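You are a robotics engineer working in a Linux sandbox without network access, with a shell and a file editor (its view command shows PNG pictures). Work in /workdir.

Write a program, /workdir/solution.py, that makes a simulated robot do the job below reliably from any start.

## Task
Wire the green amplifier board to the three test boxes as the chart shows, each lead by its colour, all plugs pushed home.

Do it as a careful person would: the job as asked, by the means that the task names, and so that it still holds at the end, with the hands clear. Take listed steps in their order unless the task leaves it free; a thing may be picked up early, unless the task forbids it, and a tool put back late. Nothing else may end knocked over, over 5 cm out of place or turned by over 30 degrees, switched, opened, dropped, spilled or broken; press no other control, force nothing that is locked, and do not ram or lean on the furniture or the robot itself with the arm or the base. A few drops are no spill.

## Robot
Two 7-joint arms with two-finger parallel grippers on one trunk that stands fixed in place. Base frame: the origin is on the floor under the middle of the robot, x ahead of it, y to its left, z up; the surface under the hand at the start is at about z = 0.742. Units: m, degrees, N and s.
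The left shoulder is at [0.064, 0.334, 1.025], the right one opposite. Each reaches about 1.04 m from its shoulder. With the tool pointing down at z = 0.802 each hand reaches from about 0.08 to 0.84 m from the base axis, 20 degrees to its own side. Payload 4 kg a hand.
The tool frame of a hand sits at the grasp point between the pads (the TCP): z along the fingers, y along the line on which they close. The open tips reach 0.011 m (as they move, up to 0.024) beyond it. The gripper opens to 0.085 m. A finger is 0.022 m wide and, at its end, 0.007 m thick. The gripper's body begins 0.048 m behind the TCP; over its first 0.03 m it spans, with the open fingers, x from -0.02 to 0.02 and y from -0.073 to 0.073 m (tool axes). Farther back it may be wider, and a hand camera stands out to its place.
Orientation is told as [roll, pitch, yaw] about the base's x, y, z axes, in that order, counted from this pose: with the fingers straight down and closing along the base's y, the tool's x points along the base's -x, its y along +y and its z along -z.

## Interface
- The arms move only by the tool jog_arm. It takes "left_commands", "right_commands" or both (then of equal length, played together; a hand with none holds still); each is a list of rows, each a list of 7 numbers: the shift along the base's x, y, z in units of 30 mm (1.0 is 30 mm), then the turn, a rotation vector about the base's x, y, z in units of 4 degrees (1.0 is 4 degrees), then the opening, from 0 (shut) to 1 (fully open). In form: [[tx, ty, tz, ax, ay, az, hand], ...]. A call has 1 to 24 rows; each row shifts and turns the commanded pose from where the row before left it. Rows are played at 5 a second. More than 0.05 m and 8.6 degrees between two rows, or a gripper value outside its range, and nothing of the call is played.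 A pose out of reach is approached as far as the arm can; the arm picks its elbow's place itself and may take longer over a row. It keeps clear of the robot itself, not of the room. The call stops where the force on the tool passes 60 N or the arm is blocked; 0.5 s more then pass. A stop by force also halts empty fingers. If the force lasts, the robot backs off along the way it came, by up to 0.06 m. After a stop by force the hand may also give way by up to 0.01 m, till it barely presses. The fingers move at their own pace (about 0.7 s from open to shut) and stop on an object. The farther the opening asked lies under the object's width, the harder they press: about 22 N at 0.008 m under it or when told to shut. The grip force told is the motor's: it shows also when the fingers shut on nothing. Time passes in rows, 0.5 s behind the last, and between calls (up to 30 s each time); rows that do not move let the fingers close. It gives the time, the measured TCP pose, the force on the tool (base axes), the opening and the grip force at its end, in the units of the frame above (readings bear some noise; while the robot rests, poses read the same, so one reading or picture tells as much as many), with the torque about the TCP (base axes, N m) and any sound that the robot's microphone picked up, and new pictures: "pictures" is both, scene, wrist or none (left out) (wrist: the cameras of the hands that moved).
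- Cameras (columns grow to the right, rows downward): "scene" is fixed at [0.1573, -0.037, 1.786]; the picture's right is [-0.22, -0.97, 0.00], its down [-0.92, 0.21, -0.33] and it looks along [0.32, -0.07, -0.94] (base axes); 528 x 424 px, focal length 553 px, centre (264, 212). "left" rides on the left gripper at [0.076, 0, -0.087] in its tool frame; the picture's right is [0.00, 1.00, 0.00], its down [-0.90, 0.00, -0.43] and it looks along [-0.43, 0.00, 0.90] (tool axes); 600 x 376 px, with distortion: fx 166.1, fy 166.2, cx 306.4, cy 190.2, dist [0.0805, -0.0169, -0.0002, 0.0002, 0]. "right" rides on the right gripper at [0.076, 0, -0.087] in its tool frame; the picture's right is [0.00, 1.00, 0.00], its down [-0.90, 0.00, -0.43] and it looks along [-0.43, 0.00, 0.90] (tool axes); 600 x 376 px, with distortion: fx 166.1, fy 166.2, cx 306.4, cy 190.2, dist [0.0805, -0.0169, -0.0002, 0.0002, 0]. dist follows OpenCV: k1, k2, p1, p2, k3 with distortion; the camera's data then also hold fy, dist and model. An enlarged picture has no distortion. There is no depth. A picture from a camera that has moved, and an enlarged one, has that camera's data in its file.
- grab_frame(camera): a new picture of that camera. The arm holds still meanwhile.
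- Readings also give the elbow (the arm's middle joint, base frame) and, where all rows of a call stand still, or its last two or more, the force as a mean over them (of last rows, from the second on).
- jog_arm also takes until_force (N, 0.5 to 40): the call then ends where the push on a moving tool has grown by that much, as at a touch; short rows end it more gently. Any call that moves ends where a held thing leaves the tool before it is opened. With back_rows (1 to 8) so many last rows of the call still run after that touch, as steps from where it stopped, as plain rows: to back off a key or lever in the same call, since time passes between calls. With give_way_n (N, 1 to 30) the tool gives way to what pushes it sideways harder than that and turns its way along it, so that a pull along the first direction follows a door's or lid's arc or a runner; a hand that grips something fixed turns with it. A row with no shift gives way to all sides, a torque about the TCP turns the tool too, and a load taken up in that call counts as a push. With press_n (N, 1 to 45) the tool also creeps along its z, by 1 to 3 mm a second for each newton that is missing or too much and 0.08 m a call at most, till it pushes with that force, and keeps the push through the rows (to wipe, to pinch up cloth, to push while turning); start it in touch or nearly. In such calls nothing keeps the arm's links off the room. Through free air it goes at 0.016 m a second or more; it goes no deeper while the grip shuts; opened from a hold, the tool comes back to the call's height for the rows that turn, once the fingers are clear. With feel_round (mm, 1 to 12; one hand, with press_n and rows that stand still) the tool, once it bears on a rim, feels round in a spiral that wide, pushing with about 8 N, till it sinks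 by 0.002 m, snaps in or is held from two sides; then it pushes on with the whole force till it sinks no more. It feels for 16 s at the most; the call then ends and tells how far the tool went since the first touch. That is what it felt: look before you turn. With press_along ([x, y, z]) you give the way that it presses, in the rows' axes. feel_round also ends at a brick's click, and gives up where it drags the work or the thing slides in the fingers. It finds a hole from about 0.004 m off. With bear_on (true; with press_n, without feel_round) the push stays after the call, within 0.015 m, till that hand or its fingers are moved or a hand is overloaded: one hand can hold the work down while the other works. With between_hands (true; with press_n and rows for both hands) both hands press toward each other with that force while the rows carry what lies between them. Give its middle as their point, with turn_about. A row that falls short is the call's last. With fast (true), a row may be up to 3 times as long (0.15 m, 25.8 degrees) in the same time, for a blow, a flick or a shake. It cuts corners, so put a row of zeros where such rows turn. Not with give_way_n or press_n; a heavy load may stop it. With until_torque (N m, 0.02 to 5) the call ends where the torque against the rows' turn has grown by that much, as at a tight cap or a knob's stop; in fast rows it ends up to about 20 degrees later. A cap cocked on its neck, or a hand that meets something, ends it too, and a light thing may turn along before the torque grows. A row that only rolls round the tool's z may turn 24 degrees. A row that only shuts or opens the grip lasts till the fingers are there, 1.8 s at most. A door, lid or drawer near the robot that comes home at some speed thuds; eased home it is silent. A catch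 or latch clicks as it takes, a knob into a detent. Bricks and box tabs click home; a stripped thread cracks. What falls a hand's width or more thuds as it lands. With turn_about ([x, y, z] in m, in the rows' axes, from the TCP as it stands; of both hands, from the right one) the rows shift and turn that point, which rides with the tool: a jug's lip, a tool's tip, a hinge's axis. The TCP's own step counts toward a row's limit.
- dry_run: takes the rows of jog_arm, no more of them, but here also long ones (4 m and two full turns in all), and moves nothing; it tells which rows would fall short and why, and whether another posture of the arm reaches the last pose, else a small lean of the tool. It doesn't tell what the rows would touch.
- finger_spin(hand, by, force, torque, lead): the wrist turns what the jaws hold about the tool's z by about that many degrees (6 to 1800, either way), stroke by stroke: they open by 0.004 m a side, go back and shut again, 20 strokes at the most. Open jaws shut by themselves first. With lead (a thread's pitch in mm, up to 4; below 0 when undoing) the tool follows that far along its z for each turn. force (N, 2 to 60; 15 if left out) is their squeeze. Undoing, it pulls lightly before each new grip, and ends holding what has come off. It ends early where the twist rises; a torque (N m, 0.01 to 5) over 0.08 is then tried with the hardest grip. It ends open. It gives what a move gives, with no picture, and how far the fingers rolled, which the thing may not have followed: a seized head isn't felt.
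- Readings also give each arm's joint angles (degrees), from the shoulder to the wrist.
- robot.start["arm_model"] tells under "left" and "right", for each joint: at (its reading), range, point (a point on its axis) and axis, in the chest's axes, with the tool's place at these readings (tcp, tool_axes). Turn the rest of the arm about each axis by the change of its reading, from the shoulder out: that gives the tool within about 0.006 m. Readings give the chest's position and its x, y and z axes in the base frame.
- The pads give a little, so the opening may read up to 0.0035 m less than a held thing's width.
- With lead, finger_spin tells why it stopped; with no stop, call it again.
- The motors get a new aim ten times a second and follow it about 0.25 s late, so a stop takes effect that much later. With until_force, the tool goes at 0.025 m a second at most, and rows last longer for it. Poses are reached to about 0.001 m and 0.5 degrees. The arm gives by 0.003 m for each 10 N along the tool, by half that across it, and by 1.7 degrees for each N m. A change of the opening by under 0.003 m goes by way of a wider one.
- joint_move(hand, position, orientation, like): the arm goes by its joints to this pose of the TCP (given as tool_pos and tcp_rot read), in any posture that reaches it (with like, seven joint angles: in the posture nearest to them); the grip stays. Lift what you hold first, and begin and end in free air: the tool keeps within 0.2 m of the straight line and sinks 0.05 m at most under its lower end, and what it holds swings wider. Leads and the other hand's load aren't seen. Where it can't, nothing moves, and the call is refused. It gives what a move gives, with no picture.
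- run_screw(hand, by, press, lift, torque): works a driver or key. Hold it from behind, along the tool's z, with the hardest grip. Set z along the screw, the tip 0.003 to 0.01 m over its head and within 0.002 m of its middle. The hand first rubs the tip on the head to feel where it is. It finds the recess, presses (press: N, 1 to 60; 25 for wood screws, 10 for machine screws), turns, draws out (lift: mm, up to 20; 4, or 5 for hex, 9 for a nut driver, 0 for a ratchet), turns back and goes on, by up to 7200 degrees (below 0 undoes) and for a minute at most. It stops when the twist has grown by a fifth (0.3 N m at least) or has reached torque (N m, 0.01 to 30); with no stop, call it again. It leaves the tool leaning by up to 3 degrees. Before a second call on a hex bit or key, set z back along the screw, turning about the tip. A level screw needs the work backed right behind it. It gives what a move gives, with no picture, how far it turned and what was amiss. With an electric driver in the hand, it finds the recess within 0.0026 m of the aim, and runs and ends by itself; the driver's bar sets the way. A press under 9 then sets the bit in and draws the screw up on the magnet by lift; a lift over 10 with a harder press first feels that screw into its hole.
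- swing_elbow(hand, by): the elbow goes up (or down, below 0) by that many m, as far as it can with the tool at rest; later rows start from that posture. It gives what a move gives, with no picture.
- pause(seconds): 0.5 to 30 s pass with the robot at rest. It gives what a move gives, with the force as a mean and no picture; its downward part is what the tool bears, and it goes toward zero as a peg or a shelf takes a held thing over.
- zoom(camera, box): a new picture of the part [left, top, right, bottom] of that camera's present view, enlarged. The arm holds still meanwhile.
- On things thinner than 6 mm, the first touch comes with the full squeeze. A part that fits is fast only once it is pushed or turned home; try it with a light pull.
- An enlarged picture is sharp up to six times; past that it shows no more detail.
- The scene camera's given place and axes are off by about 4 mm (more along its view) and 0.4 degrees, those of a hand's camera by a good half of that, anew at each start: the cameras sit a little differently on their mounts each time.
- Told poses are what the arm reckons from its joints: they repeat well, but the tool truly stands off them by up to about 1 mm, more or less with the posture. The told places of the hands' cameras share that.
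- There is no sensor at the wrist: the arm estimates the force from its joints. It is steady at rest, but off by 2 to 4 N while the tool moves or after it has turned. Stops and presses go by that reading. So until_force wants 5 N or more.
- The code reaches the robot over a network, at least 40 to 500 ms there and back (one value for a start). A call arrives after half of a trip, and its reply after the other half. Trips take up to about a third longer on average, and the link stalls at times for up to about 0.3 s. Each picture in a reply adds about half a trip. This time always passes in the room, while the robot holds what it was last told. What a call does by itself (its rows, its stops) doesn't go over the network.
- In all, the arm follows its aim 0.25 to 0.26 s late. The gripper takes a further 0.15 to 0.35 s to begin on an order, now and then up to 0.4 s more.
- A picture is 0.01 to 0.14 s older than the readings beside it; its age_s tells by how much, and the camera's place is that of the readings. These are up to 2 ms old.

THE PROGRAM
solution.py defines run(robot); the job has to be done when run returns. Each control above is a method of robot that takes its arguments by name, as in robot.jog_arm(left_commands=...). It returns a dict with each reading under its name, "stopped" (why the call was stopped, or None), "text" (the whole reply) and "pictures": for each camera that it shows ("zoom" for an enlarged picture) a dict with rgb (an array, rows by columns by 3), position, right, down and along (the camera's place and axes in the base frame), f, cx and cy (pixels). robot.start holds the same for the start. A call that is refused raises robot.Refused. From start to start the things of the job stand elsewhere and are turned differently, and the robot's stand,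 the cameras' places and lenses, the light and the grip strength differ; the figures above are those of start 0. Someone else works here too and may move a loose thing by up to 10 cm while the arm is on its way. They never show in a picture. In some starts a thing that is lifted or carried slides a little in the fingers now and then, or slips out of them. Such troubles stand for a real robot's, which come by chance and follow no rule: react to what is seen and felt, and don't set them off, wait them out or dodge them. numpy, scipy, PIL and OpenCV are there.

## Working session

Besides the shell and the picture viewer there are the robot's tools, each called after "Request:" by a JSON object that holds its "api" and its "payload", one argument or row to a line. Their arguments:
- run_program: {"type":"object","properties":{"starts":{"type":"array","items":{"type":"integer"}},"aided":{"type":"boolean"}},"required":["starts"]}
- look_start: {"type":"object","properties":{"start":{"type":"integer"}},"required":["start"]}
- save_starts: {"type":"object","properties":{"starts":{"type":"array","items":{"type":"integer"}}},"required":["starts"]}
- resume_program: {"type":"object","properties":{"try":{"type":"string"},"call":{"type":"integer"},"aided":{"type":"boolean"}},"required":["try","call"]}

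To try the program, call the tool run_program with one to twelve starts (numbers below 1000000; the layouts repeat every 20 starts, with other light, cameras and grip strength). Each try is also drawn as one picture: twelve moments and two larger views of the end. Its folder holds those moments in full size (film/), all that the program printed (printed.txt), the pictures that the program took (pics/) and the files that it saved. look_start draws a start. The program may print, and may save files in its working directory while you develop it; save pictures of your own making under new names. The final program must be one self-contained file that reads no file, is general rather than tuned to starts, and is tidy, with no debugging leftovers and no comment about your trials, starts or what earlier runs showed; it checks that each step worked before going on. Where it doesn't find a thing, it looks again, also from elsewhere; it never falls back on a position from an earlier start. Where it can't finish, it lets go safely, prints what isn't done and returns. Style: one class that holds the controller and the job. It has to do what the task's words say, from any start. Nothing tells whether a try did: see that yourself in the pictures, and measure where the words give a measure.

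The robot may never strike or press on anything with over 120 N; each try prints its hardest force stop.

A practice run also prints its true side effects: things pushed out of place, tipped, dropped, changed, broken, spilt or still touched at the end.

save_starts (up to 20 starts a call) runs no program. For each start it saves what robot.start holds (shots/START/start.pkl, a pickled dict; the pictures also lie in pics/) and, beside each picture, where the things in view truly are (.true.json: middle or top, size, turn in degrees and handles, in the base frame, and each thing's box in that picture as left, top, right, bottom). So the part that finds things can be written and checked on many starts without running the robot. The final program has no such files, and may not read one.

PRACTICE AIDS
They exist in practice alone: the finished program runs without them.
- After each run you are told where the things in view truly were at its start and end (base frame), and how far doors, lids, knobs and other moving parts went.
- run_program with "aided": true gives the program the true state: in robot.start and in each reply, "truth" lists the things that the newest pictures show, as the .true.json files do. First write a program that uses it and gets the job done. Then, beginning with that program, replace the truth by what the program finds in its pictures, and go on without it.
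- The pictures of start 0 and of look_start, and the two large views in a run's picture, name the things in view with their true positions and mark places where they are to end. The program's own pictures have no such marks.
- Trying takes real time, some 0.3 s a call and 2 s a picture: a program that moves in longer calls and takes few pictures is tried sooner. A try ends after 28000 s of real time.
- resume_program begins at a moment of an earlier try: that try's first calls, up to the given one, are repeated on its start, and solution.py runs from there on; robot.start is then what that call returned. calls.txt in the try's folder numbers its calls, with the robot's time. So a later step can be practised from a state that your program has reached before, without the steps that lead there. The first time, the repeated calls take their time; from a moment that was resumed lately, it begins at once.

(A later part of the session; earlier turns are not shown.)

```bash
cd /workdir; ls; wc -l src/*.py; cat src/10_head.py src/20_motion.py src/25_places.py
```

```text
__pycache__
boxviews.py
build.py
dev.py
e1.py
ed.py
f.sh
lib0.py
main.py
mont.py
old
pics
pz.py
runs
shots
solution.py
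src
start0
t1.py
t2.py
t3.py
t4.py
t5.py
t_a.py
t_b.py
t_chart.py
t_cr.py
t_des.py
t_dim.py
t_dim2.py
t_gr.py
t_hang.py
t_kin.py
t_lie.py
t_lie2.py
t_pr.py
t_ring.py
t_st.py
t_top.py
v
   54 src/10_head.py
  237 src/20_motion.py
   18 src/25_places.py
   68 src/30_camera.py
  115 src/40_survey.py
   44 src/45_chart.py
  180 src/50_plugs.py
  146 src/60_pick.py
  184 src/70_take.py
  157 src/80_plug.py
   73 src/90_job.py
 1276 total
from collections import Counter, namedtuple
from itertools import cycle, islice, product

import cv2
import numpy as np
from scipy.optimize import least_squares, linear_sum_assignment
from scipy.spatial.transform import Rotation

HANDS = ("left", "right")
OTHER = {"left": "right", "right": "left"}
UP = np.array([0.0, 0.0, 1.0])
FINGERS_DOWN = np.diag([-1.0, 1.0, -1.0])

# Sizes of the things, m.
TABLE_Z = 0.742
BOARD_HEIGHT, BOX_HEIGHT = 0.035, 0.055
PITCH = 0.038
PIN, BODY, TAIL = 0.017, 0.030, 0.010
PIN_RADIUS, BODY_RADIUS, CABLE_RADIUS = 0.002, 0.00595, 0.0016
PIN_GRIP = -0.0285  # from a plug's middle to where the fingers hold only its pin

# The leads' colours, and how bright their lines on the chart are against its paper (red, green, blue).
COLOURS = ("red", "yellow", "black", "green", "blue", "white")
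CHART_INKS = np.array([(0.91, 0.3, 0.29), (0.99, 0.85, 0.28), (0.26, 0.27, 0.28),
                       (0.26, 0.62, 0.37), (0.24, 0.41, 0.8), (1.0, 1.0, 1.0)])

# How the hands lean while they hold a plug upright, degrees.
LEAN = 35.0
SIDE = {"left": 1.0, "right": -1.0}

# A plug as it is seen: how well it fits, the middle of its body, and its axis from the pin to the cable.
Plug = namedtuple("Plug", "score middle way")


class Wiring:
    def __init__(self, robot):
        self.robot = robot
        self.start = robot.start
        self.state = dict(robot.start)
        self.random = np.random.default_rng(0)
        self.opening = {hand: min(1.0, self.gap(hand) / 0.085) for hand in HANDS}
        self.chain = {hand: self.read_chain(hand) for hand in HANDS}
        self.mount = {hand: np.zeros(6) for hand in HANDS}  # how far each camera sits off its told place
        self.station = None  # middle and axes of the board's row of sockets
        self.wall_y = -0.47
        self.sockets = {}
        self.filled = {}  # for each socket that holds a plug, whether that is fully home
        self.overview = []
        self.tried_grips = []
        self.holds = {hand: None for hand in HANDS}  # None, "across", "askew" or "upright"
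        self.in_hand = {}  # the held plug's middle and axis in the tool frame
        self.roll = 0.0  # how far the hand that plugs in is turned to the left of its easy heading
        self.snapped = False

    # ------------------------------------------------------------------ readings

    def pose(self, hand):
        turn = Rotation.from_euler("xyz", self.state[hand + "_tcp_rot"], degrees=True)
        return np.array(self.state[hand + "_tool_pos"]), turn.as_matrix() @ FINGERS_DOWN

    def joints(self, hand):
        return np.radians(self.state[hand + "_joint angles"])

    def gap(self, hand):
        return self.state[hand + "_finger_gap"]

    def force(self, hand):
        return np.array(self.state[hand + "_contact_force"])

    def call(self, control, **arguments):
        try:
            reply = getattr(self.robot, control)(**arguments)
        except self.robot.Refused as refusal:
            return {"stopped": f"refused: {refusal}"}
        self.state.update(reply)
        self.snapped |= "snap" in (reply.get("heard") or "")
        for hand in HANDS:
            if self.gap(hand) < 0.008:
                self.holds[hand] = None
        return reply

    # ------------------------------------------------------------------ arm model

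    @staticmethod
    def attitude(heading, lean=0.0):
        """Tool axes with the fingers leaning toward `heading` and the camera on the near, lower side."""
        return Rotation.from_euler("yz", [-lean, heading], degrees=True).as_matrix() @ FINGERS_DOWN

    def read_chain(self, hand):
        model = self.state["arm_model"][hand]
        axes, origin = np.array(self.state["chest axes"]).T, np.array(self.state["chest position"])
        joint_axes = np.array(model["axis"]) @ axes.T
        joint_axes /= np.linalg.norm(joint_axes, axis=1, keepdims=True)
        cross = np.array([np.cross(np.eye(3), axis) for axis in joint_axes])
        return dict(at=np.radians(model["at"]), range=np.radians(model["range"]), axes=joint_axes,
                    cross=cross, cross2=cross @ cross, points=np.array(model["point"]) @ axes.T + origin,
                    tcp=axes @ model["tcp"] + origin,
                    tool=Rotation.from_matrix(axes @ np.array(model["tool_axes"]).T).as_matrix())

    def forward(self, hand, q):
        """Tool position, tool axes, joint points and Jacobian at the joint angles q."""
        chain = self.chain[hand]
        change = (q - chain["at"])[:, None, None]
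        turns = np.eye(3) + np.sin(change) * chain["cross"] + (1 - np.cos(change)) * chain["cross2"]
        turn, shift = np.eye(3), np.zeros(3)
        points, axes = np.empty((7, 3)), np.empty((7, 3))
        for i in range(7):
            points[i], axes[i] = turn @ chain["points"][i] + shift, turn @ chain["axes"][i]
            turn = turn @ turns[i]
            shift = points[i] - turn @ chain["points"][i]
        tcp = turn @ chain["tcp"] + shift
        return tcp, turn @ chain["tool"], points, np.vstack([np.cross(axes, tcp - points).T, axes.T])

    def inverse(self, hand, q, position, axes, steps=25):
        """The joint angles for a pose that lie nearest to q, or None."""
        q = np.array(q, float)
        for _ in range(steps):
            tcp, tool, _, jacobian = self.forward(hand, q)
            error = np.r_[position - tcp, cv2.Rodrigues(axes @ tool.T)[0].ravel()]
            if np.abs(error).max() < 2e-4:
                return q
            step = jacobian.T @ np.linalg.solve(jacobian @ jacobian.T + 2e-5 * np.eye(6), error)
            q += step * min(1.0, 0.3 / np.abs(step).max())
        return None

    def spheres(self, hand, q):
        """Centres and radii of spheres that cover the arm."""
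        tcp, tool, points, _ = self.forward(hand, q)
        links = np.vstack([np.linspace(points[1], points[3], 7), np.linspace(points[3], points[5], 6)[1:]])
        parts = np.array([[0, 0, -0.25, 0.048], [0, 0, -0.19, 0.048], [0, 0, -0.14, 0.048],
                          [-0.005, 0, -0.085, 0.048], [0.076, 0, -0.09, 0.025],
                          [0.06, 0.03, -0.14, 0.025], [0.06, -0.03, -0.14, 0.025],
                          [0, 0.05, -0.064, 0.018], [0, -0.05, -0.064, 0.018],
                          [0, 0.026, -0.02, 0.02], [0, -0.026, -0.02, 0.02], [0, 0, 0, 0.022]])
        return (np.vstack([links, tcp + parts[:, :3] @ tool.T]),
                np.r_[np.full(len(links), 0.055), parts[:, 3]])

    def clearance(self, hand, q, other_q=None):
        """Least distance of the arm from the side wall, the chart and the other arm."""
        centres, radii = self.spheres(hand, q)
        others, other_radii = self.spheres(OTHER[hand], self.joints(OTHER[hand]) if other_q is None else other_q)
        apart = np.linalg.norm(centres[:, None] - others, axis=2) - radii[:, None] - other_radii
        room = min((centres[:, 1] - radii).min() - self.wall_y, apart.min() - 0.015)
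        if self.station is not None:
            local = self.to_station(centres)
            front = (0.25 - local[:, 0]) * 0.88 + (centres[:, 2] - TABLE_Z) * 0.47
            outside = np.maximum.reduce([front, np.abs(local[:, 1]) - 0.23, centres[:, 2] - TABLE_Z - 0.29])
            room = min(room, (outside - radii).min())
        return room

    def slack(self, hand, q):
        """Least distance of a joint from its limits, radians."""
        limits = self.chain[hand]["range"]
        return min((q - limits[:, 0]).min(), (limits[:, 1] - q).min())

    def discomfort(self, hand, q):
        """Low for a posture with the elbow up, the wrist bent, and room all round."""
        limits = self.chain[hand]["range"]
        near_limit = np.maximum(0, (0.5, 0.3, 0.5, 0.3, 0.5, 0.5, 0.5) - np.minimum(q - limits[:, 0], limits[:, 1] - q))
        return (8 * (near_limit ** 2).sum() + 0.3 * q[2] ** 2 + max(0, 0.6 - q[5]) ** 2
                + 600 * max(0, 0.06 - self.clearance(hand, q)) ** 2)

    def postures(self, hand, position, axes):
        """The postures that reach a pose within the joints' limits, the most comfortable first."""
        wrist = position - 0.31 * axes[:, 2] - self.chain[hand]["points"][1]
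        azimuth = np.arctan2(wrist[1], wrist[0]) * np.sign(self.chain[hand]["axes"][0, 2])
        seeds = [np.array([azimuth, 0.6, 0, 1.5, 0, 0.9, roll]) for roll in (0, 1.6, -1.6, 3.1)]
        seed = min(seeds, key=lambda q: -np.trace(self.forward(hand, q)[1].T @ axes))
        first = self.inverse(hand, seed, position, axes, 80)
        if first is None:
            return []
        family = [first]
        for sign in (1, -1):
            q, way = first, sign * np.eye(7)[2]
            for _ in range(18):
                null = np.linalg.svd(self.forward(hand, q)[3])[2][-1]
                way = null * np.sign(null @ way)
                q = self.inverse(hand, q + 0.22 * way, position, axes)
                if q is None:
                    break
                family.append(q)
        family += [q * [1, 1, 1, 1, 1, -1, 1] + [0, 0, 0, 0, np.pi, 0, np.pi] for q in family if q[5] < 0]
        family = [(q + np.pi) % (2 * np.pi) - np.pi for q in family]
        family = [q for q in family if self.slack(hand, q) > 0.08]
        return sorted(family, key=lambda q: self.discomfort(hand, q))

    @staticmethod
    def between(start, end, count):
        """`count` evenly spaced poses after `start`, up to `end`."""
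        turn = Rotation.from_matrix(end[1] @ start[1].T).as_rotvec()
        return [(start[0] + t * (end[0] - start[0]), Rotation.from_rotvec(t * turn).as_matrix() @ start[1])
                for t in np.arange(1, count + 1) / count]

    @staticmethod
    def rows_needed(start, end, step):
        angle = Rotation.from_matrix(end[1] @ start[1].T).magnitude()
        return int(max(1, np.ceil(np.linalg.norm(end[0] - start[0]) / step), np.ceil(angle / np.radians(7))))

    def follow(self, hand, q, end):
        """The posture in which a straight move from q to the pose `end` arrives, or None if it is unsafe."""
        start = self.forward(hand, q)[:2]
        least = min(0.005, self.clearance(hand, q) - 0.002)
        tightest = min(0.04, self.slack(hand, q) - 0.01)
        for position, axes in self.between(start, end, self.rows_needed(start, end, 0.03)):
            q = self.inverse(hand, q, position, axes)
            if q is None or self.slack(hand, q) < tightest or self.clearance(hand, q) < least:
                return None
        return q

    def sweep_is_clear(self, hand, q, lowest):
        """Whether the arm can go by its joints from where it is to q, with the tool above `lowest`."""
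        start = self.joints(hand)
        least = min(0.005, self.clearance(hand, start) - 0.002)
        return all(self.clearance(hand, on_way) >= least and self.forward(hand, on_way)[0][2] > lowest
                   for on_way in np.linspace(start, q, 16))

    # ------------------------------------------------------------------ moves

    def jog(self, goals, step=0.035, **options):
        """Move one or both hands straight to their goals, {hand: (position, axes)}. Returns whether they got there."""
        starts = {hand: self.pose(hand) for hand in goals}
        count = max(self.rows_needed(starts[hand], goals[hand], step) for hand in goals)
        rows = {}
        for hand, (position, axes) in goals.items():
            turn = Rotation.from_matrix(axes @ starts[hand][1].T).as_rotvec(degrees=True)
            row = np.r_[(position - starts[hand][0]) / 0.03, turn / 4] / count
            rows[hand] = [[*row.tolist(), self.opening[hand]]] * count
        for first in range(0, count, 24):
            commands = {hand + "_commands": rows[hand][first:first + 24] for hand in goals}
            if self.call("jog_arm", **commands, **options)["stopped"]:
                return False
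        return all(np.linalg.norm(self.pose(hand)[0] - goals[hand][0]) < 0.008 for hand in goals)

    def carry(self, goals, step, **options):
        """Like jog, for moves with a lead in the hands: in stages, between which an elbow that has sunk is raised."""
        count = max(self.rows_needed(self.pose(hand), goals[hand], step) for hand in goals) // 7 + 1
        for poses in zip(*(self.between(self.pose(hand), goals[hand], count) for hand in goals)):
            for hand, pose in zip(goals, poses):
                ahead = self.follow(hand, self.joints(hand), pose)
                tight = ahead is None or abs(ahead[2]) > 0.55 or ahead[5] < 0.3 or self.clearance(hand, ahead) < 0.035
                if tight and abs(self.joints(hand)[2]) > 0.15:
                    self.call("swing_elbow", hand=hand, by=0.2)
            if not self.jog(dict(zip(goals, poses)), step, **options):
                return False
        return True

    def shift(self, hand, by, **options):
        position, axes = self.pose(hand)
        return self.jog({hand: (position + by, axes)}, **options)

    def rise(self, hand, height, **options):
        """Go straight up, if need be, till the tool is this high over the table."""
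        missing = TABLE_Z + height - self.pose(hand)[0][2]
        return missing < 0.005 or self.shift(hand, missing * UP, **options)

    def steps(self, hand, shifts, **options):
        """Play the shifts as the rows of one call."""
        rows = [[*(np.array(shift) / 0.03).tolist(), 0, 0, 0, self.opening[hand]] for shift in shifts]
        self.call("jog_arm", **{hand + "_commands": rows}, **options)

    def swing(self, hand, position, axes, q):
        """Go by the joints to a pose, into the posture q."""
        orientation = Rotation.from_matrix(axes @ FINGERS_DOWN).as_euler("xyz", degrees=True)
        return not self.call("joint_move", hand=hand, position=position.tolist(), orientation=orientation.tolist(),
                             like=np.degrees(q).tolist())["stopped"]

    def travel(self, hand, position, axes, step=0.035):
        """Bring a hand through free air to a pose and into a good posture. Returns whether it is there."""
        position = np.array(position, float)
        lowest = min(position[2], self.pose(hand)[0][2]) - 0.04
        straight = self.follow(hand, self.joints(hand), (position, axes))
        worst = np.inf if straight is None else self.discomfort(hand, straight)
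        if worst > 0.2:
            better = (q for q in self.postures(hand, position, axes)[:12]
                      if self.discomfort(hand, q) < worst - 0.12 and self.sweep_is_clear(hand, q, lowest))
            start = self.joints(hand)
            for q in islice(better, 3):
                if self.swing(hand, position, axes, q):
                    return True
                if np.abs(self.joints(hand) - start).max() > 0.02:
                    return False
        return straight is not None and self.jog({hand: (position, axes)}, step)

    def grip(self, hand, width):
        """Open or shut the fingers toward `width`; returns the gap they reach."""
        self.opening[hand] = float(np.clip(width / 0.085, 0, 1))
        if width > 0:
            self.holds[hand] = None
        self.steps(hand, np.zeros((1, 3)))
        return self.gap(hand)


    def azimuth(self, hand, position):
        """The direction from the hand's shoulder to a place, degrees."""
        offset = position - self.chain[hand]["points"][1]
        return np.degrees(np.arctan2(offset[1], offset[0]))

    def easy(self, hand, position, lean, roll=0):
        """An attitude at this place that keeps the wrist well within its range."""
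        return self.attitude(self.azimuth(hand, position) + 33 + roll, lean)

    def park(self, hand):
        """Raise a hand to its own side, out of the other's way."""
        position = np.array([0.46, 0.38, 1.1] if hand == "left" else [0.44, self.wall_y + 0.16, 1.17])
        if np.linalg.norm(self.pose(hand)[0] - position) < 0.01:
            return True
        self.rise(hand, 0.19)
        return self.travel(hand, position, self.easy(hand, position, 15))
```

```bash
cd /workdir; cat src/60_pick.py src/70_take.py
```

```text
    # ------------------------------------------------------------------ picking a lead up

    def look_over(self, hand, turn):
        """Take pictures of the hand's side of the table; each turn takes them from another place."""
        beyond, left = [(-0.06, 0.2), (-0.1, 0.26), (0.02, 0.14), (0.08, 0.22)][turn]
        position = self.from_station(beyond, SIDE[hand] * left, TABLE_Z + 0.27)
        self.park(OTHER[hand])
        if self.travel(hand, position, self.easy(hand, position, 10)):
            for left in (0.3, 0.0) if hand == "left" else (-0.26,):
                for beyond in (-0.11, 0.11):
                    centre = self.from_station(beyond, left, TABLE_Z + BODY_RADIUS)
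                    self.overview.append((self.look(hand, centre, (0.13, 0.17, 0)), centre))

    def level(self, point):
        """How high over the table a thing lies at this place."""
        beyond, left = self.to_station(point)
        if abs(left) < 0.125 and -0.085 < beyond < 0.025:
            return BOARD_HEIGHT
        return BOX_HEIGHT if abs(left) < 0.135 and 0.045 < beyond < 0.155 else 0.0

    def spot_lead(self, colour):
        """Roughly where a plug of this colour lies, or None. Looks anew, from elsewhere, if the overview shows none."""
        for turn in range(4):
            if not self.overview:
                for hand in HANDS:
                    self.look_over(hand, turn)
            for propped, height in product((False, True), (0.0, BOARD_HEIGHT, BOX_HEIGHT)):
                plugs = [plug for picture, centre in self.overview if height == 0 or abs(self.to_station(centre)[1]) < 0.1
                         for plug in self.lying_plugs(picture, colour, centre + height * UP, (0.11, 0.15), propped)
                         if (propped or self.level(plug.middle) == height) and self.to_station(plug.middle)[0] < 0.22
                         and self.times_tried(plug.middle, 0.02) < 3]
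                if plugs:
                    return max(plugs, key=lambda plug: plug.score - 0.1 * self.times_tried(plug.middle, 0.06))
            self.overview = []
            for hand in HANDS * (turn == 1):
                self.shake_off(hand)
        return None

    def times_tried(self, point, within):
        return sum(np.linalg.norm(point - tried) < within for tried in self.tried_grips)

    def crowding(self, picture, plug, along):
        """What speaks against gripping a lying plug at `along` from its middle."""
        side = self.unit(np.cross(UP, plug.way))
        flat = self.grid((along, 0, 0), 0.012, 0.025, 0.001)
        points = plug.middle + flat[..., :1] * plug.way + flat[..., 1:2] * side
        shares = [self.sample(picture, points, self.likeness(picture, colour))[0] for colour in COLOURS]
        taken = np.max([share - np.percentile(share, 30) for share in shares], axis=0)
        under_fingers = max(taken[:, 7:18].mean(), taken[:, -18:-7].mean())
        spot = plug.middle + along * plug.way
        beyond, left = self.to_station(spot)
        room = min(np.hypot(max(0, abs(left) - 0.135), max(0, -0.085 - beyond)), left + 0.39, 0.46 - left)
        return (under_fingers + 3 * max(0, 0.07 - room) + 1200 * along ** 2 - 0.3 * plug.score
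                + 0.2 * self.times_tried(spot, 0.004) + 0.1 * self.times_tried(spot, 0.015))

    @staticmethod
    def pinching(spot, axes, short=0.0):
        """The pose in which the fingertips reach just past a spot on a lying plug's axis, or stand `short` of that."""
        return spot - (0.0205 + 0.008 * np.abs(axes[2, :2]).sum() + short) * axes[:, 2], axes

    def pick_attitude(self, hand, spot, way):
        """Fingers down across a plug, turned and tipped so that the arm can take it and lift it; None if it can't."""
        heading = np.degrees(np.arctan2(way[1], way[0]))

        def effort(axes):
            position = self.pinching(spot, axes)[0]
            for q in self.postures(hand, position, axes)[:1]:
                high = self.follow(hand, q, (position + 0.3 * UP, axes))
                if high is not None and self.clearance(hand, q) > 0.003:
                    return (self.discomfort(hand, q) + self.discomfort(hand, high) + 10 * (1 + axes[2, 2])
                            + 0.15 * np.abs(q - self.joints(hand)).max())
            return np.inf

        for tip in (0, 7, 10, 13, 16, 20):
            off_wall = Rotation.from_rotvec(-tip * np.sign(way[0]) * self.unit(way * (1, 1, 0)), degrees=True).as_matrix()
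            choices = [off_wall @ self.attitude(heading + roll, lean) for roll in (0, 180) for lean in (0, -10, 10)]
            efforts = [effort(axes) for axes in choices]
            if min(efforts) < np.inf:
                return choices[np.argmin(efforts)]
        return None

    def pick(self, colour):
        """Find the lead, take it across one of its plugs and lift it clear. Returns whether a hand has it."""
        rough = self.spot_lead(colour)
        if rough is None:
            return False
        hand = "left" if self.to_station(rough.middle)[1] > 0 else "right"
        self.park(OTHER[hand])
        self.opening[hand] = 0.019 / 0.085
        position = rough.middle + 0.16 * UP
        position[1] = max(position[1], self.wall_y + 0.13)
        if not self.travel(hand, position, self.easy(hand, position, 0)):
            self.tried_grips.append(rough.middle)
            return False
        picture = self.look(hand, rough.middle, (0.075, 0.075, 0))
        plugs = (self.lying_plugs(picture, colour, rough.middle, (0.06, 0.06), rough.way[2] != 0)
                 or self.lying_plugs(picture, colour, rough.middle, (0.06, 0.06), True))
        if not plugs:
            self.tried_grips.append(rough.middle)
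            return False
        plug, along = min(product(plugs, (0, -0.005, 0.005, -0.01, 0.01, -0.015, 0.015)),
                          key=lambda grip: self.crowding(picture, *grip))
        self.tried_grips.append(plug.middle + along * plug.way)
        if not self.take_lying(hand, colour, plug, along, picture):
            self.draw_out(hand, colour, min(plugs, key=lambda plug: self.crowding(picture, plug, PIN_GRIP)), picture)
            return False
        self.tried_grips = []
        if not (self.shift(hand, 0.06 * UP, step=0.012) and self.rise(hand, 0.34, step=0.025)):
            return False
        return self.lift_high(hand)

    def take_lying(self, hand, colour, plug, along, first_picture):
        """Come down over a lying plug, look at it once more, and grip it at `along` from its middle."""
        width = 2 * (PIN_RADIUS if along == PIN_GRIP else BODY_RADIUS)
        self.opening[hand] = (width + 0.007) / 0.085
        spot = plug.middle + along * plug.way
        axes = self.pick_attitude(hand, spot, plug.way)
        if axes is None or not (self.rise(hand, 0.12) and self.travel(hand, *self.pinching(spot, axes, 0.125))
                                and self.jog({hand: self.pinching(spot, axes, 0.055)})):
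            return False
        propped = plug.way[2] != 0
        pictures = [self.look(hand, plug.middle, (0.04, 0.04, 0))] + [first_picture] * int(propped)
        plug = self.fit_lying(pictures, colour, plug, propped)
        self.note("lying", plug, along)
        if plug.score < 0.3:
            return False
        spot = plug.middle + along * plug.way
        goal = self.pinching(np.r_[spot[:2], max(spot[2], TABLE_Z + BODY_RADIUS)], axes)[0]
        self.jog({hand: (goal - 0.02 * axes[:, 2], axes)}, 0.01, until_force=10)
        self.jog({hand: (goal + 0.004 * propped * axes[:, 2], axes)}, 0.005, until_force=8)
        if self.pose(hand)[0][2] > goal[2] + 0.002:
            return False
        if not width - 0.003 < self.grip(hand, 0) < width + 0.0016:
            self.grip(hand, width + 0.007)
            return False
        self.holds[hand], self.in_hand[hand] = "across", (axes.T @ (plug.middle - goal), axes.T @ plug.way)
        return True

    def draw_out(self, hand, colour, plug, picture):
        """Draw a plug that lies too close to other things to a freer place, by its pin."""
        level = self.unit(plug.way * (1, 1, 0))
        shifts = [-0.045 * Rotation.from_euler("z", turn, degrees=True).apply(level) for turn in (0, -45, 45, -80, 80)]
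        by = min(shifts, key=lambda by: self.crowding(picture, plug._replace(middle=plug.middle + by), -0.01))
        if self.take_lying(hand, colour, plug, PIN_GRIP, picture):
            self.steps(hand, [0.006 * UP] * 2 + [by / 5] * 5 + [-0.005 * UP] * 2, until_force=12)
            self.grip(hand, 0.012)
    # ------------------------------------------------------------------ getting both plugs upright in the hands

    def meeting_place(self):
        """Where a plug is to hang when a hand takes it: over the free table beside the board."""
        return np.array([0.52, self.station[0][1] + 0.19, TABLE_Z + 0.18])

    @staticmethod
    def tcp_for(plug, axes):
        """Where the tool stands to hold a plug with the front of its body clear of the fingertips."""
        return plug.middle + 0.009 * plug.way - 0.012 * axes[:, 2]

    @staticmethod
    def aligning(start, end):
        """The least turn from one direction into another."""
        axis = np.cross(start, end)
        sine = np.linalg.norm(axis) + 1e-9
        return Rotation.from_rotvec(axis / sine * np.arctan2(sine, start @ end)).as_matrix()

    def carrying(self, hand, position, roll=0, lean=60):
        """The attitude at a place in which the cable leaves the held plug away from the hand."""
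        if self.holds[hand] != "across":
            return self.easy(hand, position, 15, roll)
        axes = self.easy(hand, position, lean, roll + 15 * (hand == "right"))
        return axes if self.in_hand[hand][1][0] > 0 else axes * (-1, -1, 1)

    def hanging_pose(self, hand, roll=0):
        """The pose in which the holding hand lets the lead's other plug hang at the meeting place."""
        place = self.meeting_place()
        axes = self.carrying(hand, place, roll)
        middle, way = self.in_hand[hand]
        ahead = self.unit(axes @ way * (1, 1, 0))
        hang = 0.025 * ahead - 0.32 * UP if self.holds[hand] == "across" else 0.04 * ahead - 0.232 * UP
        return place - hang - axes @ middle, axes

    def lift_high(self, hand):
        """Raise a lead that was just picked up till it hangs clear of all that stands on the table."""
        (x, y, _), axes = self.pose(hand)
        position = np.array([np.clip(x, 0.46, 0.58), max(y, self.wall_y + 0.19), TABLE_Z + 0.49])
        leaning = self.attitude(self.azimuth(hand, position), 25)[:, 2]
        return (self.travel(hand, position, self.aligning(axes[:, 2], leaning) @ axes, step=0.025)
                or self.travel(hand, position, self.easy(hand, position, 25), step=0.025))

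    def taking(self, hand, plug, roll=0, lean=LEAN):
        """The pose just short of an upright plug, and the one in which the fingers hold it."""
        axes = self.easy(hand, plug.middle, lean, roll + 30 * (hand == "right"))
        axes = self.aligning(UP, self.unit(plug.way - 0.5 * (plug.way @ axes[:, 1]) * axes[:, 1])) @ axes
        goal = self.tcp_for(plug, axes)
        return (goal - 0.05 * np.cross(axes[:, 1], plug.way), axes), (goal, axes)

    def find_hanging(self, hand, colour):
        """Measure the hanging plug from two sides, with the fingers out of the way; None if it isn't seen."""
        place, sights = self.meeting_place(), []
        goal, axes = self.taking(hand, Plug(0.0, place, UP))[1]
        self.grip(hand, 0.005)
        for back, aside, up in ((0.07, 0.07, 0.07), (0.07, -0.05, 0.07), (0.07, 0.09, 0.04), (0.07, -0.07, 0.04),
                                (0.08, 0.05, 0.11), (0.08, -0.04, 0.11), (0.07, 0.07, 0.07)):
            position = goal - back * np.cross(axes[:, 1], UP) + aside * SIDE[hand] * axes[:, 1] + up * UP
            if self.holds[OTHER[hand]] and self.travel(hand, position, axes):
                picture = self.look(hand, place, (0.035, 0.035, 0.06))
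                sights.append((picture, self.hanging_guesses(picture, colour, place, 0.05)))
                if len(sights) > 1:
                    plug = self.triangulate_plug(sights[-2:], colour, place, 0.06)
                    self.note("hanging", plug, plug.middle - place)
                    if plug.score > 0.29:
                        return plug
        return None

    def keep_grip(self, hand, plug):
        """Remember how the plug sits in the hand; the fingers have pressed it into the plane between them."""
        position, axes = self.pose(hand)
        self.in_hand[hand] = (axes.T @ (plug.middle - position) * (1, 0, 1), self.unit(axes.T @ plug.way * (1, 0, 1)))

    def check_grip(self, hand, colour, picture, leeway=22):
        """Measure the held plug in a picture of that hand. Returns whether it sits fit for plugging in."""
        position, axes = self.pose(hand)
        middle, way = position + axes @ self.in_hand[hand][0], axes @ self.in_hand[hand][1]
        across = np.cross(axes[:, 1], way)
        plug = max((self.fit_plug([picture], colour, Plug(0, middle + slid * way, way),
                                  [0.003 * way, 0.003 * across, 0.001 * axes[:, 1]], [0.06 * across, 0.01 * axes[:, 1]], True)
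                    for slid in (0, -0.006, 0.006)), key=lambda fit: fit.score)
        middle, way = axes.T @ (plug.middle - position), axes.T @ plug.way
        lean = np.degrees(np.arctan2(-way[0], -way[2]))
        sticks_out = (np.array([0.011, 0, 0.024]) - middle) @ way + BODY / 2
        self.note("grip", hand, plug.score, middle, way, lean, sticks_out, "was", *self.in_hand[hand])
        self.in_hand[hand] = (middle, way)
        fit = plug.score > 0.2 and abs(lean - LEAN) < leeway and 0.002 < sticks_out < 0.02
        self.holds[hand] = "upright" if fit else "askew"
        return fit

    def take_hanging(self, hand, colour, attempt):
        """Let the other hand's lead hang, and take its free plug. Returns whether that worked."""
        holder = OTHER[hand]
        rolls = (0, -25, 25, 0, 25, -25, 0)[attempt % 5:]
        if not any(self.travel(holder, *self.hanging_pose(holder, roll), step=0.025) for roll in rolls):
            return False
        plug = self.find_hanging(hand, colour)
        if plug is None or not self.holds[holder]:
            return False

        def effort(choice):
            q, cost = self.joints(hand), 0.0
            for pose in (*self.taking(hand, plug, *choice), self.beside(hand, hand)):
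                q = self.follow(hand, q, pose)
                if q is None:
                    return np.inf
                cost += 0.5 * self.discomfort(hand, q) + 4 * max(0, 0.3 - q[5])
            roll, off = abs(choice[0]), abs(choice[1] - LEAN)
            return cost + 0.003 * roll + 0.02 * off + 2 * (off > 12)

        choice = min(((roll, LEAN + more) for roll in range(-60, 61, 20) for more in (0, -5, 5, -10, 10, 18, 25)), key=effort)
        before, goal = self.taking(hand, plug, *choice)
        self.note("take", choice, effort(choice))
        self.opening[hand] = 0.6
        if effort(choice) == np.inf or not self.jog({hand: before}, 0.025):
            return False
        if self.jog({hand: goal}, 0.012) and 0.0095 < self.grip(hand, 0) < 0.0135:
            self.keep_grip(hand, plug)
            self.check_grip(hand, colour, self.look(hand, plug.middle, (0.008, 0.008, 0.033)), 14)
            if self.draw_ahead(hand) and self.side_by_side(hand):
                return True
            if not self.holds[holder]:
                return False
        self.grip(hand, 0.05)
        self.shift(hand, before[0] - goal[0])
        return False

    def held_middle(self, hand, pose):
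        return pose[0] + pose[1] @ self.in_hand[hand][0]

    def draw_ahead(self, lower):
        """Swing the straight cable away from the lower hand, so that it can't fall over that hand when it goes slack."""
        upper, end = OTHER[lower], self.beside(lower, lower)
        high, axes = self.pose(upper)
        length = np.linalg.norm(self.held_middle(upper, (high, axes)) - self.held_middle(lower, self.pose(lower)))
        ahead = self.unit(self.unit((self.beside(upper, lower)[0] - end[0]) * (1, 1, 0))
                          + 0.6 * self.unit(end[1][:, 2] * (1, 1, 0)))
        axes = axes if self.holds[upper] == "across" else self.easy(upper, high, 25)
        for pose, tilt, share in zip(self.between(self.pose(lower), end, 2), np.radians((20, 40)), (0.97, 0.93)):
            middle = self.held_middle(lower, pose) + share * length * (np.sin(tilt) * ahead + np.cos(tilt) * UP)
            if not self.carry({lower: pose, upper: (middle - axes @ self.in_hand[upper][0], axes)}, 0.02, until_force=12):
                return False
        return True

    def beside(self, hand, lower):
        """A hand's pose while both hold the lead: each is ahead of the other, so that the cable can't hook on them."""
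        position = self.meeting_place() + ((-0.06, 0.05, 0) if hand == "left" else (0.08, -0.06, 0))
        if hand == lower:
            return position + 0.03 * UP, self.easy(hand, position, 25, 15 * (hand == "right"))
        return position + 0.1 * UP, self.carrying(hand, position)

    def side_by_side(self, lower):
        """Bring the hands together over the meeting place, the lead slack between them."""
        return self.carry({hand: self.beside(hand, lower) for hand in HANDS}, 0.022, until_force=12)

    def let_hang(self, hand):
        """Let go of this hand's plug so that it hangs from the other hand."""
        position, axes = self.hanging_pose(OTHER[hand])
        aside = position + ((-0.02, 0.16, -0.07) if hand == "left" else (0.14, -0.07, -0.07))
        if not self.carry({OTHER[hand]: (position, axes), hand: (aside, self.carrying(hand, aside))}, 0.022, until_force=15):
            self.side_by_side(hand)
        self.grip(hand, 0.05)
        return self.shift(hand, (0, 0.07 * SIDE[hand], 0.02))

    def lay_down(self, hand):
        """Lower the hand's lead onto the free table, drawing it out on the way, and let go of it there."""
        x, y, _ = self.meeting_place()
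        self.park(OTHER[hand])
        self.rise(hand, 0.38, step=0.025)
        for ahead, height in ((0.04, 0.38), (0.04, 0.2), (-0.07, 0.09)):
            position = np.array([x + ahead, y + 0.05, TABLE_Z + height])
            self.travel(hand, position, self.easy(hand, position, 20), step=0.025)
        self.shift(hand, (TABLE_Z + 0.055 - self.pose(hand)[0][2]) * UP, step=0.005, until_force=8)
        self.grip(hand, 0.05)
        self.shake_off(hand)

    def shake_off(self, hand):
        """Tip the empty hand over the free table, with either side down, so that a lead that hangs on it slides off."""
        position = self.meeting_place() + (0.06, 0.05, 0.07)
        self.park(OTHER[hand])
        self.rise(hand, 0.19)
        for roll, side in ((0, (1, 1, 1)), (15, (-1, -1, 1))):
            self.travel(hand, position, self.easy(hand, position, 65, roll - 30 * (hand == "left")) * side)
        self.park(hand)
```

```bash
cd /workdir; cat src/80_plug.py src/90_job.py
```

```text
    # ------------------------------------------------------------------ plugging in

    def tip(self, hand):
        """Where the tip of the held plug's pin is."""
        middle, way = self.in_hand[hand]
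        position, axes = self.pose(hand)
        return position + axes @ (middle - (BODY / 2 + PIN) * way)

    def bring_tip(self, hand, socket, offset, step):
        """Stand the held plug upright with its tip near a socket; the other hand follows if it holds the lead."""
        middle, way = self.in_hand[hand]
        axes = self.easy(hand, socket, LEAN, self.roll)
        axes = self.aligning(axes @ way, UP) @ axes
        goals = {hand: (socket + offset - axes @ (middle - (BODY / 2 + PIN) * way), axes)}
        if self.holds[OTHER[hand]]:
            position = socket + (0.08, 0.15 * SIDE[OTHER[hand]], 0.14)
            goals[OTHER[hand]] = (position, self.carrying(OTHER[hand], position))
        return self.carry(goals, step)

    @staticmethod
    def meet(sights):
        """The point nearest to the rays (eye, point)."""
        across = [np.eye(3) - np.outer(point - eye, point - eye) / np.sum((point - eye) ** 2) for eye, point in sights]
        return np.linalg.solve(sum(across), sum(a @ eye for a, (eye, _) in zip(across, sights)))

    def sight_socket(self, picture, socket, reach):
        """The ray (eye, point) on which a picture shows the socket, in a list that is empty if it is hidden, and its score."""
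        ring, score = self.find_ring(picture, socket, reach)
        self.note("ring", (ring - socket) * 1000, score)
        seen = score > 0.55 or score > 0.25 and np.linalg.norm(ring - socket) < 0.002
        return [(picture["position"], ring)] * int(seen), score

    def aim(self, hand, colour, name):
        """Bring the held plug over a socket, measuring both anew. Returns the socket's place, or None, and how bare it is."""
        socket, bare = self.sockets[name], 0.0
        side = self.easy(hand, socket, LEAN, self.roll)[:, 1]
        for ahead, aside in ((0.04, 0), (0.01, 0.03), (0.02, -0.03)):
            if not self.bring_tip(hand, socket, ahead * np.cross(side, UP) + aside * side + 0.085 * UP, 0.025):
                return None, bare
            high, bare = self.sight_socket(self.look(hand, socket, (0.028, 0.028, 0)), socket, 0.017)
            if high:
                socket = high[0][1]
                break
        if not (self.bring_tip(hand, socket, 0.06 * UP, 0.02) and self.bring_tip(hand, socket, 0.01 * UP, 0.012)):
            return None, bare
        picture = self.look(hand, socket + 0.03 * UP, (0.01, 0.01, 0.036))
        low, score = self.sight_socket(picture, socket, 0.006)
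        if low:
            socket = self.meet(high + low) if high else low[0][1]
        self.sockets[name] = np.r_[socket[:2], self.sockets[name][2]]
        ready = self.check_grip(hand, colour, picture) and self.bring_tip(hand, socket, 0.005 * UP, 0.01)
        return socket if ready else None, max(bare, score)

    def brush_cables_off(self, hand, socket):
        """Draw the pin over the panel, across the socket and out to four sides, so that no cable stays under the rim."""
        self.shift(hand, socket + (0.009, 0, 0.005) - self.tip(hand))
        self.shift(hand, -0.008 * UP, step=0.001, until_force=5)
        centre = np.r_[socket[:2], min(self.tip(hand)[2], socket[2]) + 0.0004]
        for way in np.array([(1, 1, 0), (-1, -1, 0), (-1, 1, 0), (1, -1, 0)]) / np.sqrt(2):
            stroke = centre + np.outer(np.linspace(-0.01, 0.027, 9), way)
            places = [self.tip(hand), self.tip(hand) + 0.018 * UP, stroke[0] + 0.018 * UP, stroke[0] + 0.006 * UP,
                      stroke[0], *stroke]
            self.steps(hand, np.diff(places, axis=0))
        self.shift(hand, 0.018 * UP)
        self.shift(hand, socket + 0.018 * UP - self.tip(hand), step=0.015)
        self.shift(hand, -0.013 * UP, step=0.005)

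    def enter(self, hand, colour, socket):
        """Lower the pin into the socket's mouth; where it lands beside it, look again and correct."""
        ahead = self.unit(self.pose(hand)[1][:, 2] * (1, 1, 0))
        goal, nudges = socket, cycle((-0.0022, 0.0044))
        for _ in range(5):
            self.shift(hand, (goal - self.tip(hand)) * (1, 1, 0) - 0.012 * UP, step=0.002, until_force=9)
            self.note("depth", (socket - self.tip(hand))[2])
            if not self.holds[hand] or (socket - self.tip(hand))[2] > 0.0026:
                return bool(self.holds[hand])
            picture = self.look(hand, socket + 0.025 * UP, (0.01, 0.01, 0.032))
            if not self.check_grip(hand, colour, picture):
                return False
            eye, tip = picture["position"], self.tip(hand)
            landed = eye + (tip - eye) * (socket[2] - eye[2]) / (tip[2] - eye[2])
            self.note("missed by", landed - socket, tip - socket)
            middle, way = self.in_hand[hand]
            self.in_hand[hand] = (middle + self.pose(hand)[1].T @ (landed - tip), way)
            # Along the line of sight a small miss can't be seen; there the pin tries to either side in turn.
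            miss = (landed - socket) @ ahead
            goal = socket + (miss + next(nudges)) * ahead if abs(miss) < 0.0025 else socket
            self.shift(hand, 0.005 * UP)
            self.shift(hand, goal + 0.005 * UP - self.tip(hand), step=0.003)
        return False

    def stands_proud(self, hand, colour, socket):
        """How far the plug in a socket is from home, as the hand's camera sees it; None if it shows no plug."""
        picture = self.look(hand, socket + 0.022 * UP, (0.012, 0.012, 0.03))
        side = self.unit(np.cross(UP, socket - picture["position"]))
        plug = max((self.fit_plug([picture], colour, Plug(0, socket + (BODY / 2 + proud) * UP, UP),
                                  [0.002 * UP, 0.0007 * side], [0.02 * side], bool(self.holds[hand]))
                    for proud in (0, 0.004, 0.008)), key=lambda fit: fit.score)
        self.note("stands", plug.score, plug.middle - socket - BODY / 2 * UP)
        return plug.middle[2] - BODY / 2 - socket[2] if plug.score > 0.26 else None

    def press_home(self, hand, colour, socket):
        """Push the entered plug till it snaps in. Returns how far from home it is then seen to be, or None."""
        for force in (21, 27):
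            if not self.snapped:
                self.steps(hand, np.zeros((10, 3)), press_n=force, press_along=[0, 0, -1])
                self.note("pressed", force, (socket - self.tip(hand))[2], self.snapped)
        for _ in range(3):
            if self.force(hand)[2] > 6:
                self.steps(hand, [0.0004 * self.force(hand)[2] * UP])
        return self.stands_proud(hand, colour, socket)

    def plug_in(self, hand, colour, name, attempt):
        """Push the held plug home in a socket and let go. Returns whether it is in; if not, it is drawn out."""
        # Turned to the left, the hand throws the slack cable away from a box's socket; but it needs room on the right.
        roomy = name[0] == "box" and all(row != "box" or index < name[1] for row, index in self.filled)
        self.roll = ((35, 15, 45) if roomy else (0, -10, 10))[attempt % 3]
        self.snapped = False
        socket, bare = self.aim(hand, colour, name)
        if socket is not None and (bare < 0.7 or attempt > 0):
            self.brush_cables_off(hand, socket)
        if socket is not None and self.holds[hand] and self.enter(hand, colour, socket):
            proud = self.press_home(hand, colour, socket)
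            home = self.snapped if proud is None else proud < (0.0013 if self.snapped else 0.0008)
            # A plug that has snapped into a box would lift the box if it were drawn out.
            if home or self.snapped and (attempt > 4 or name[0] == "box"):
                self.filled[name] = home
                self.grip(hand, 0.024)
                self.shift(hand, -0.05 * self.pose(hand)[1][:, 2], step=0.015)
                self.park(hand)
                return True
        self.rise(hand, 0.125, step=0.005)
        return False

    def unplug(self, hand, colour, name):
        """Take a plug out of its socket again. Returns whether the hand has it."""
        self.park(OTHER[hand])
        self.opening[hand] = 0.024 / 0.085
        plug = Plug(1.0, self.sockets[name] + BODY / 2 * UP, UP)
        axes = self.easy(hand, plug.middle, LEAN)
        goal = self.tcp_for(plug, axes)
        if not (self.travel(hand, goal - 0.14 * axes[:, 2], axes) and self.jog({hand: (goal - 0.04 * axes[:, 2], axes)}, 0.02)
                and self.jog({hand: (goal, axes)}, 0.005, until_force=8)):
            return False
        if not 0.0095 < self.grip(hand, 0) < 0.0135:
            self.grip(hand, 0.024)
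            self.shift(hand, -0.05 * axes[:, 2], step=0.015)
            return False
        self.keep_grip(hand, plug)
        self.holds[hand] = "upright"
        self.shift(hand, 0.035 * UP, step=0.003)
        del self.filled[name]
        return True

    def note(self, *words):
        pass

    # ------------------------------------------------------------------ the job

    def next_step(self, colour, board, box, failures):
        """Do what the lead needs next. Returns the step and whether it worked."""
        holders = [hand for hand in HANDS if self.holds[hand]]
        poor = [hand for grip in ("across", "askew") for hand in HANDS if self.holds[hand] == grip]
        if board in self.filled:
            if self.holds["right"] == "upright":
                return "box", self.plug_in("right", colour, box, failures["box"])
            self.grip("right", 0.03)
            return "unplug", self.unplug("left", colour, board)
        if not holders:
            return "pick", self.pick(colour)
        if len(holders) == 1:
            if failures["take"] % 3 == 2:
                self.lay_down(holders[0])
                return "take", False
            return "take", self.take_hanging(OTHER[holders[0]], colour, failures["take"])
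        if poor:
            return "let go", self.let_hang(poor[0])
        return "board", self.plug_in("left", colour, board, failures["board"])

    def wire(self, colour, board, box):
        """Bring one lead into its two sockets, the board's first. Returns whether both plugs are home."""
        failures = Counter()
        self.tried_grips = []
        for _ in range(40):
            step, worked = self.next_step(colour, board, box, failures)
            self.note("STEP", colour, step, worked, self.holds)
            if box in self.filled:
                return self.filled[board] and self.filled[box]
            if not worked:
                failures[step] += 1
                self.overview = []
                for hand in HANDS:
                    if not self.holds[hand]:
                        self.park(hand)
                if failures[step] >= 7:
                    break
        self.let_go(board in self.filled)
        return False

    def let_go(self, plugged):
        """Put down what the hands hold."""
        if all(self.holds.values()):
            self.side_by_side("right")
            self.grip("right", 0.05)
        for hand in HANDS:
            if self.holds[hand] and not plugged:
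                self.lay_down(hand)
            self.grip(hand, 0.05)
            self.park(hand)

    def work(self):
        position, axes = self.pose("right")
        self.travel("right", (position[0], max(position[1], -0.3), 1.12), axes)
        self.park("right")
        if not (self.locate_station() and self.survey()):
            undone = ["all leads: the sockets were not found"]
        elif not (leads := self.read_chart()):
            undone = ["all leads: the chart could not be read"]
        else:
            # From left to right; but a lead that spans the others' sockets would sag onto them, so it comes last.
            leads.sort(key=lambda lead: (abs(lead[1] - lead[2]) > 2, lead[2]))
            undone = [f"the {colour} lead" for colour, board, box in leads
                      if not self.wire(colour, ("board", board), ("box", box))]
        for hand in HANDS:
            self.park(hand)
        print("Not done: " + ", ".join(undone) if undone else "All six leads are plugged in.")


def run(robot):
    Wiring(robot).work()
```

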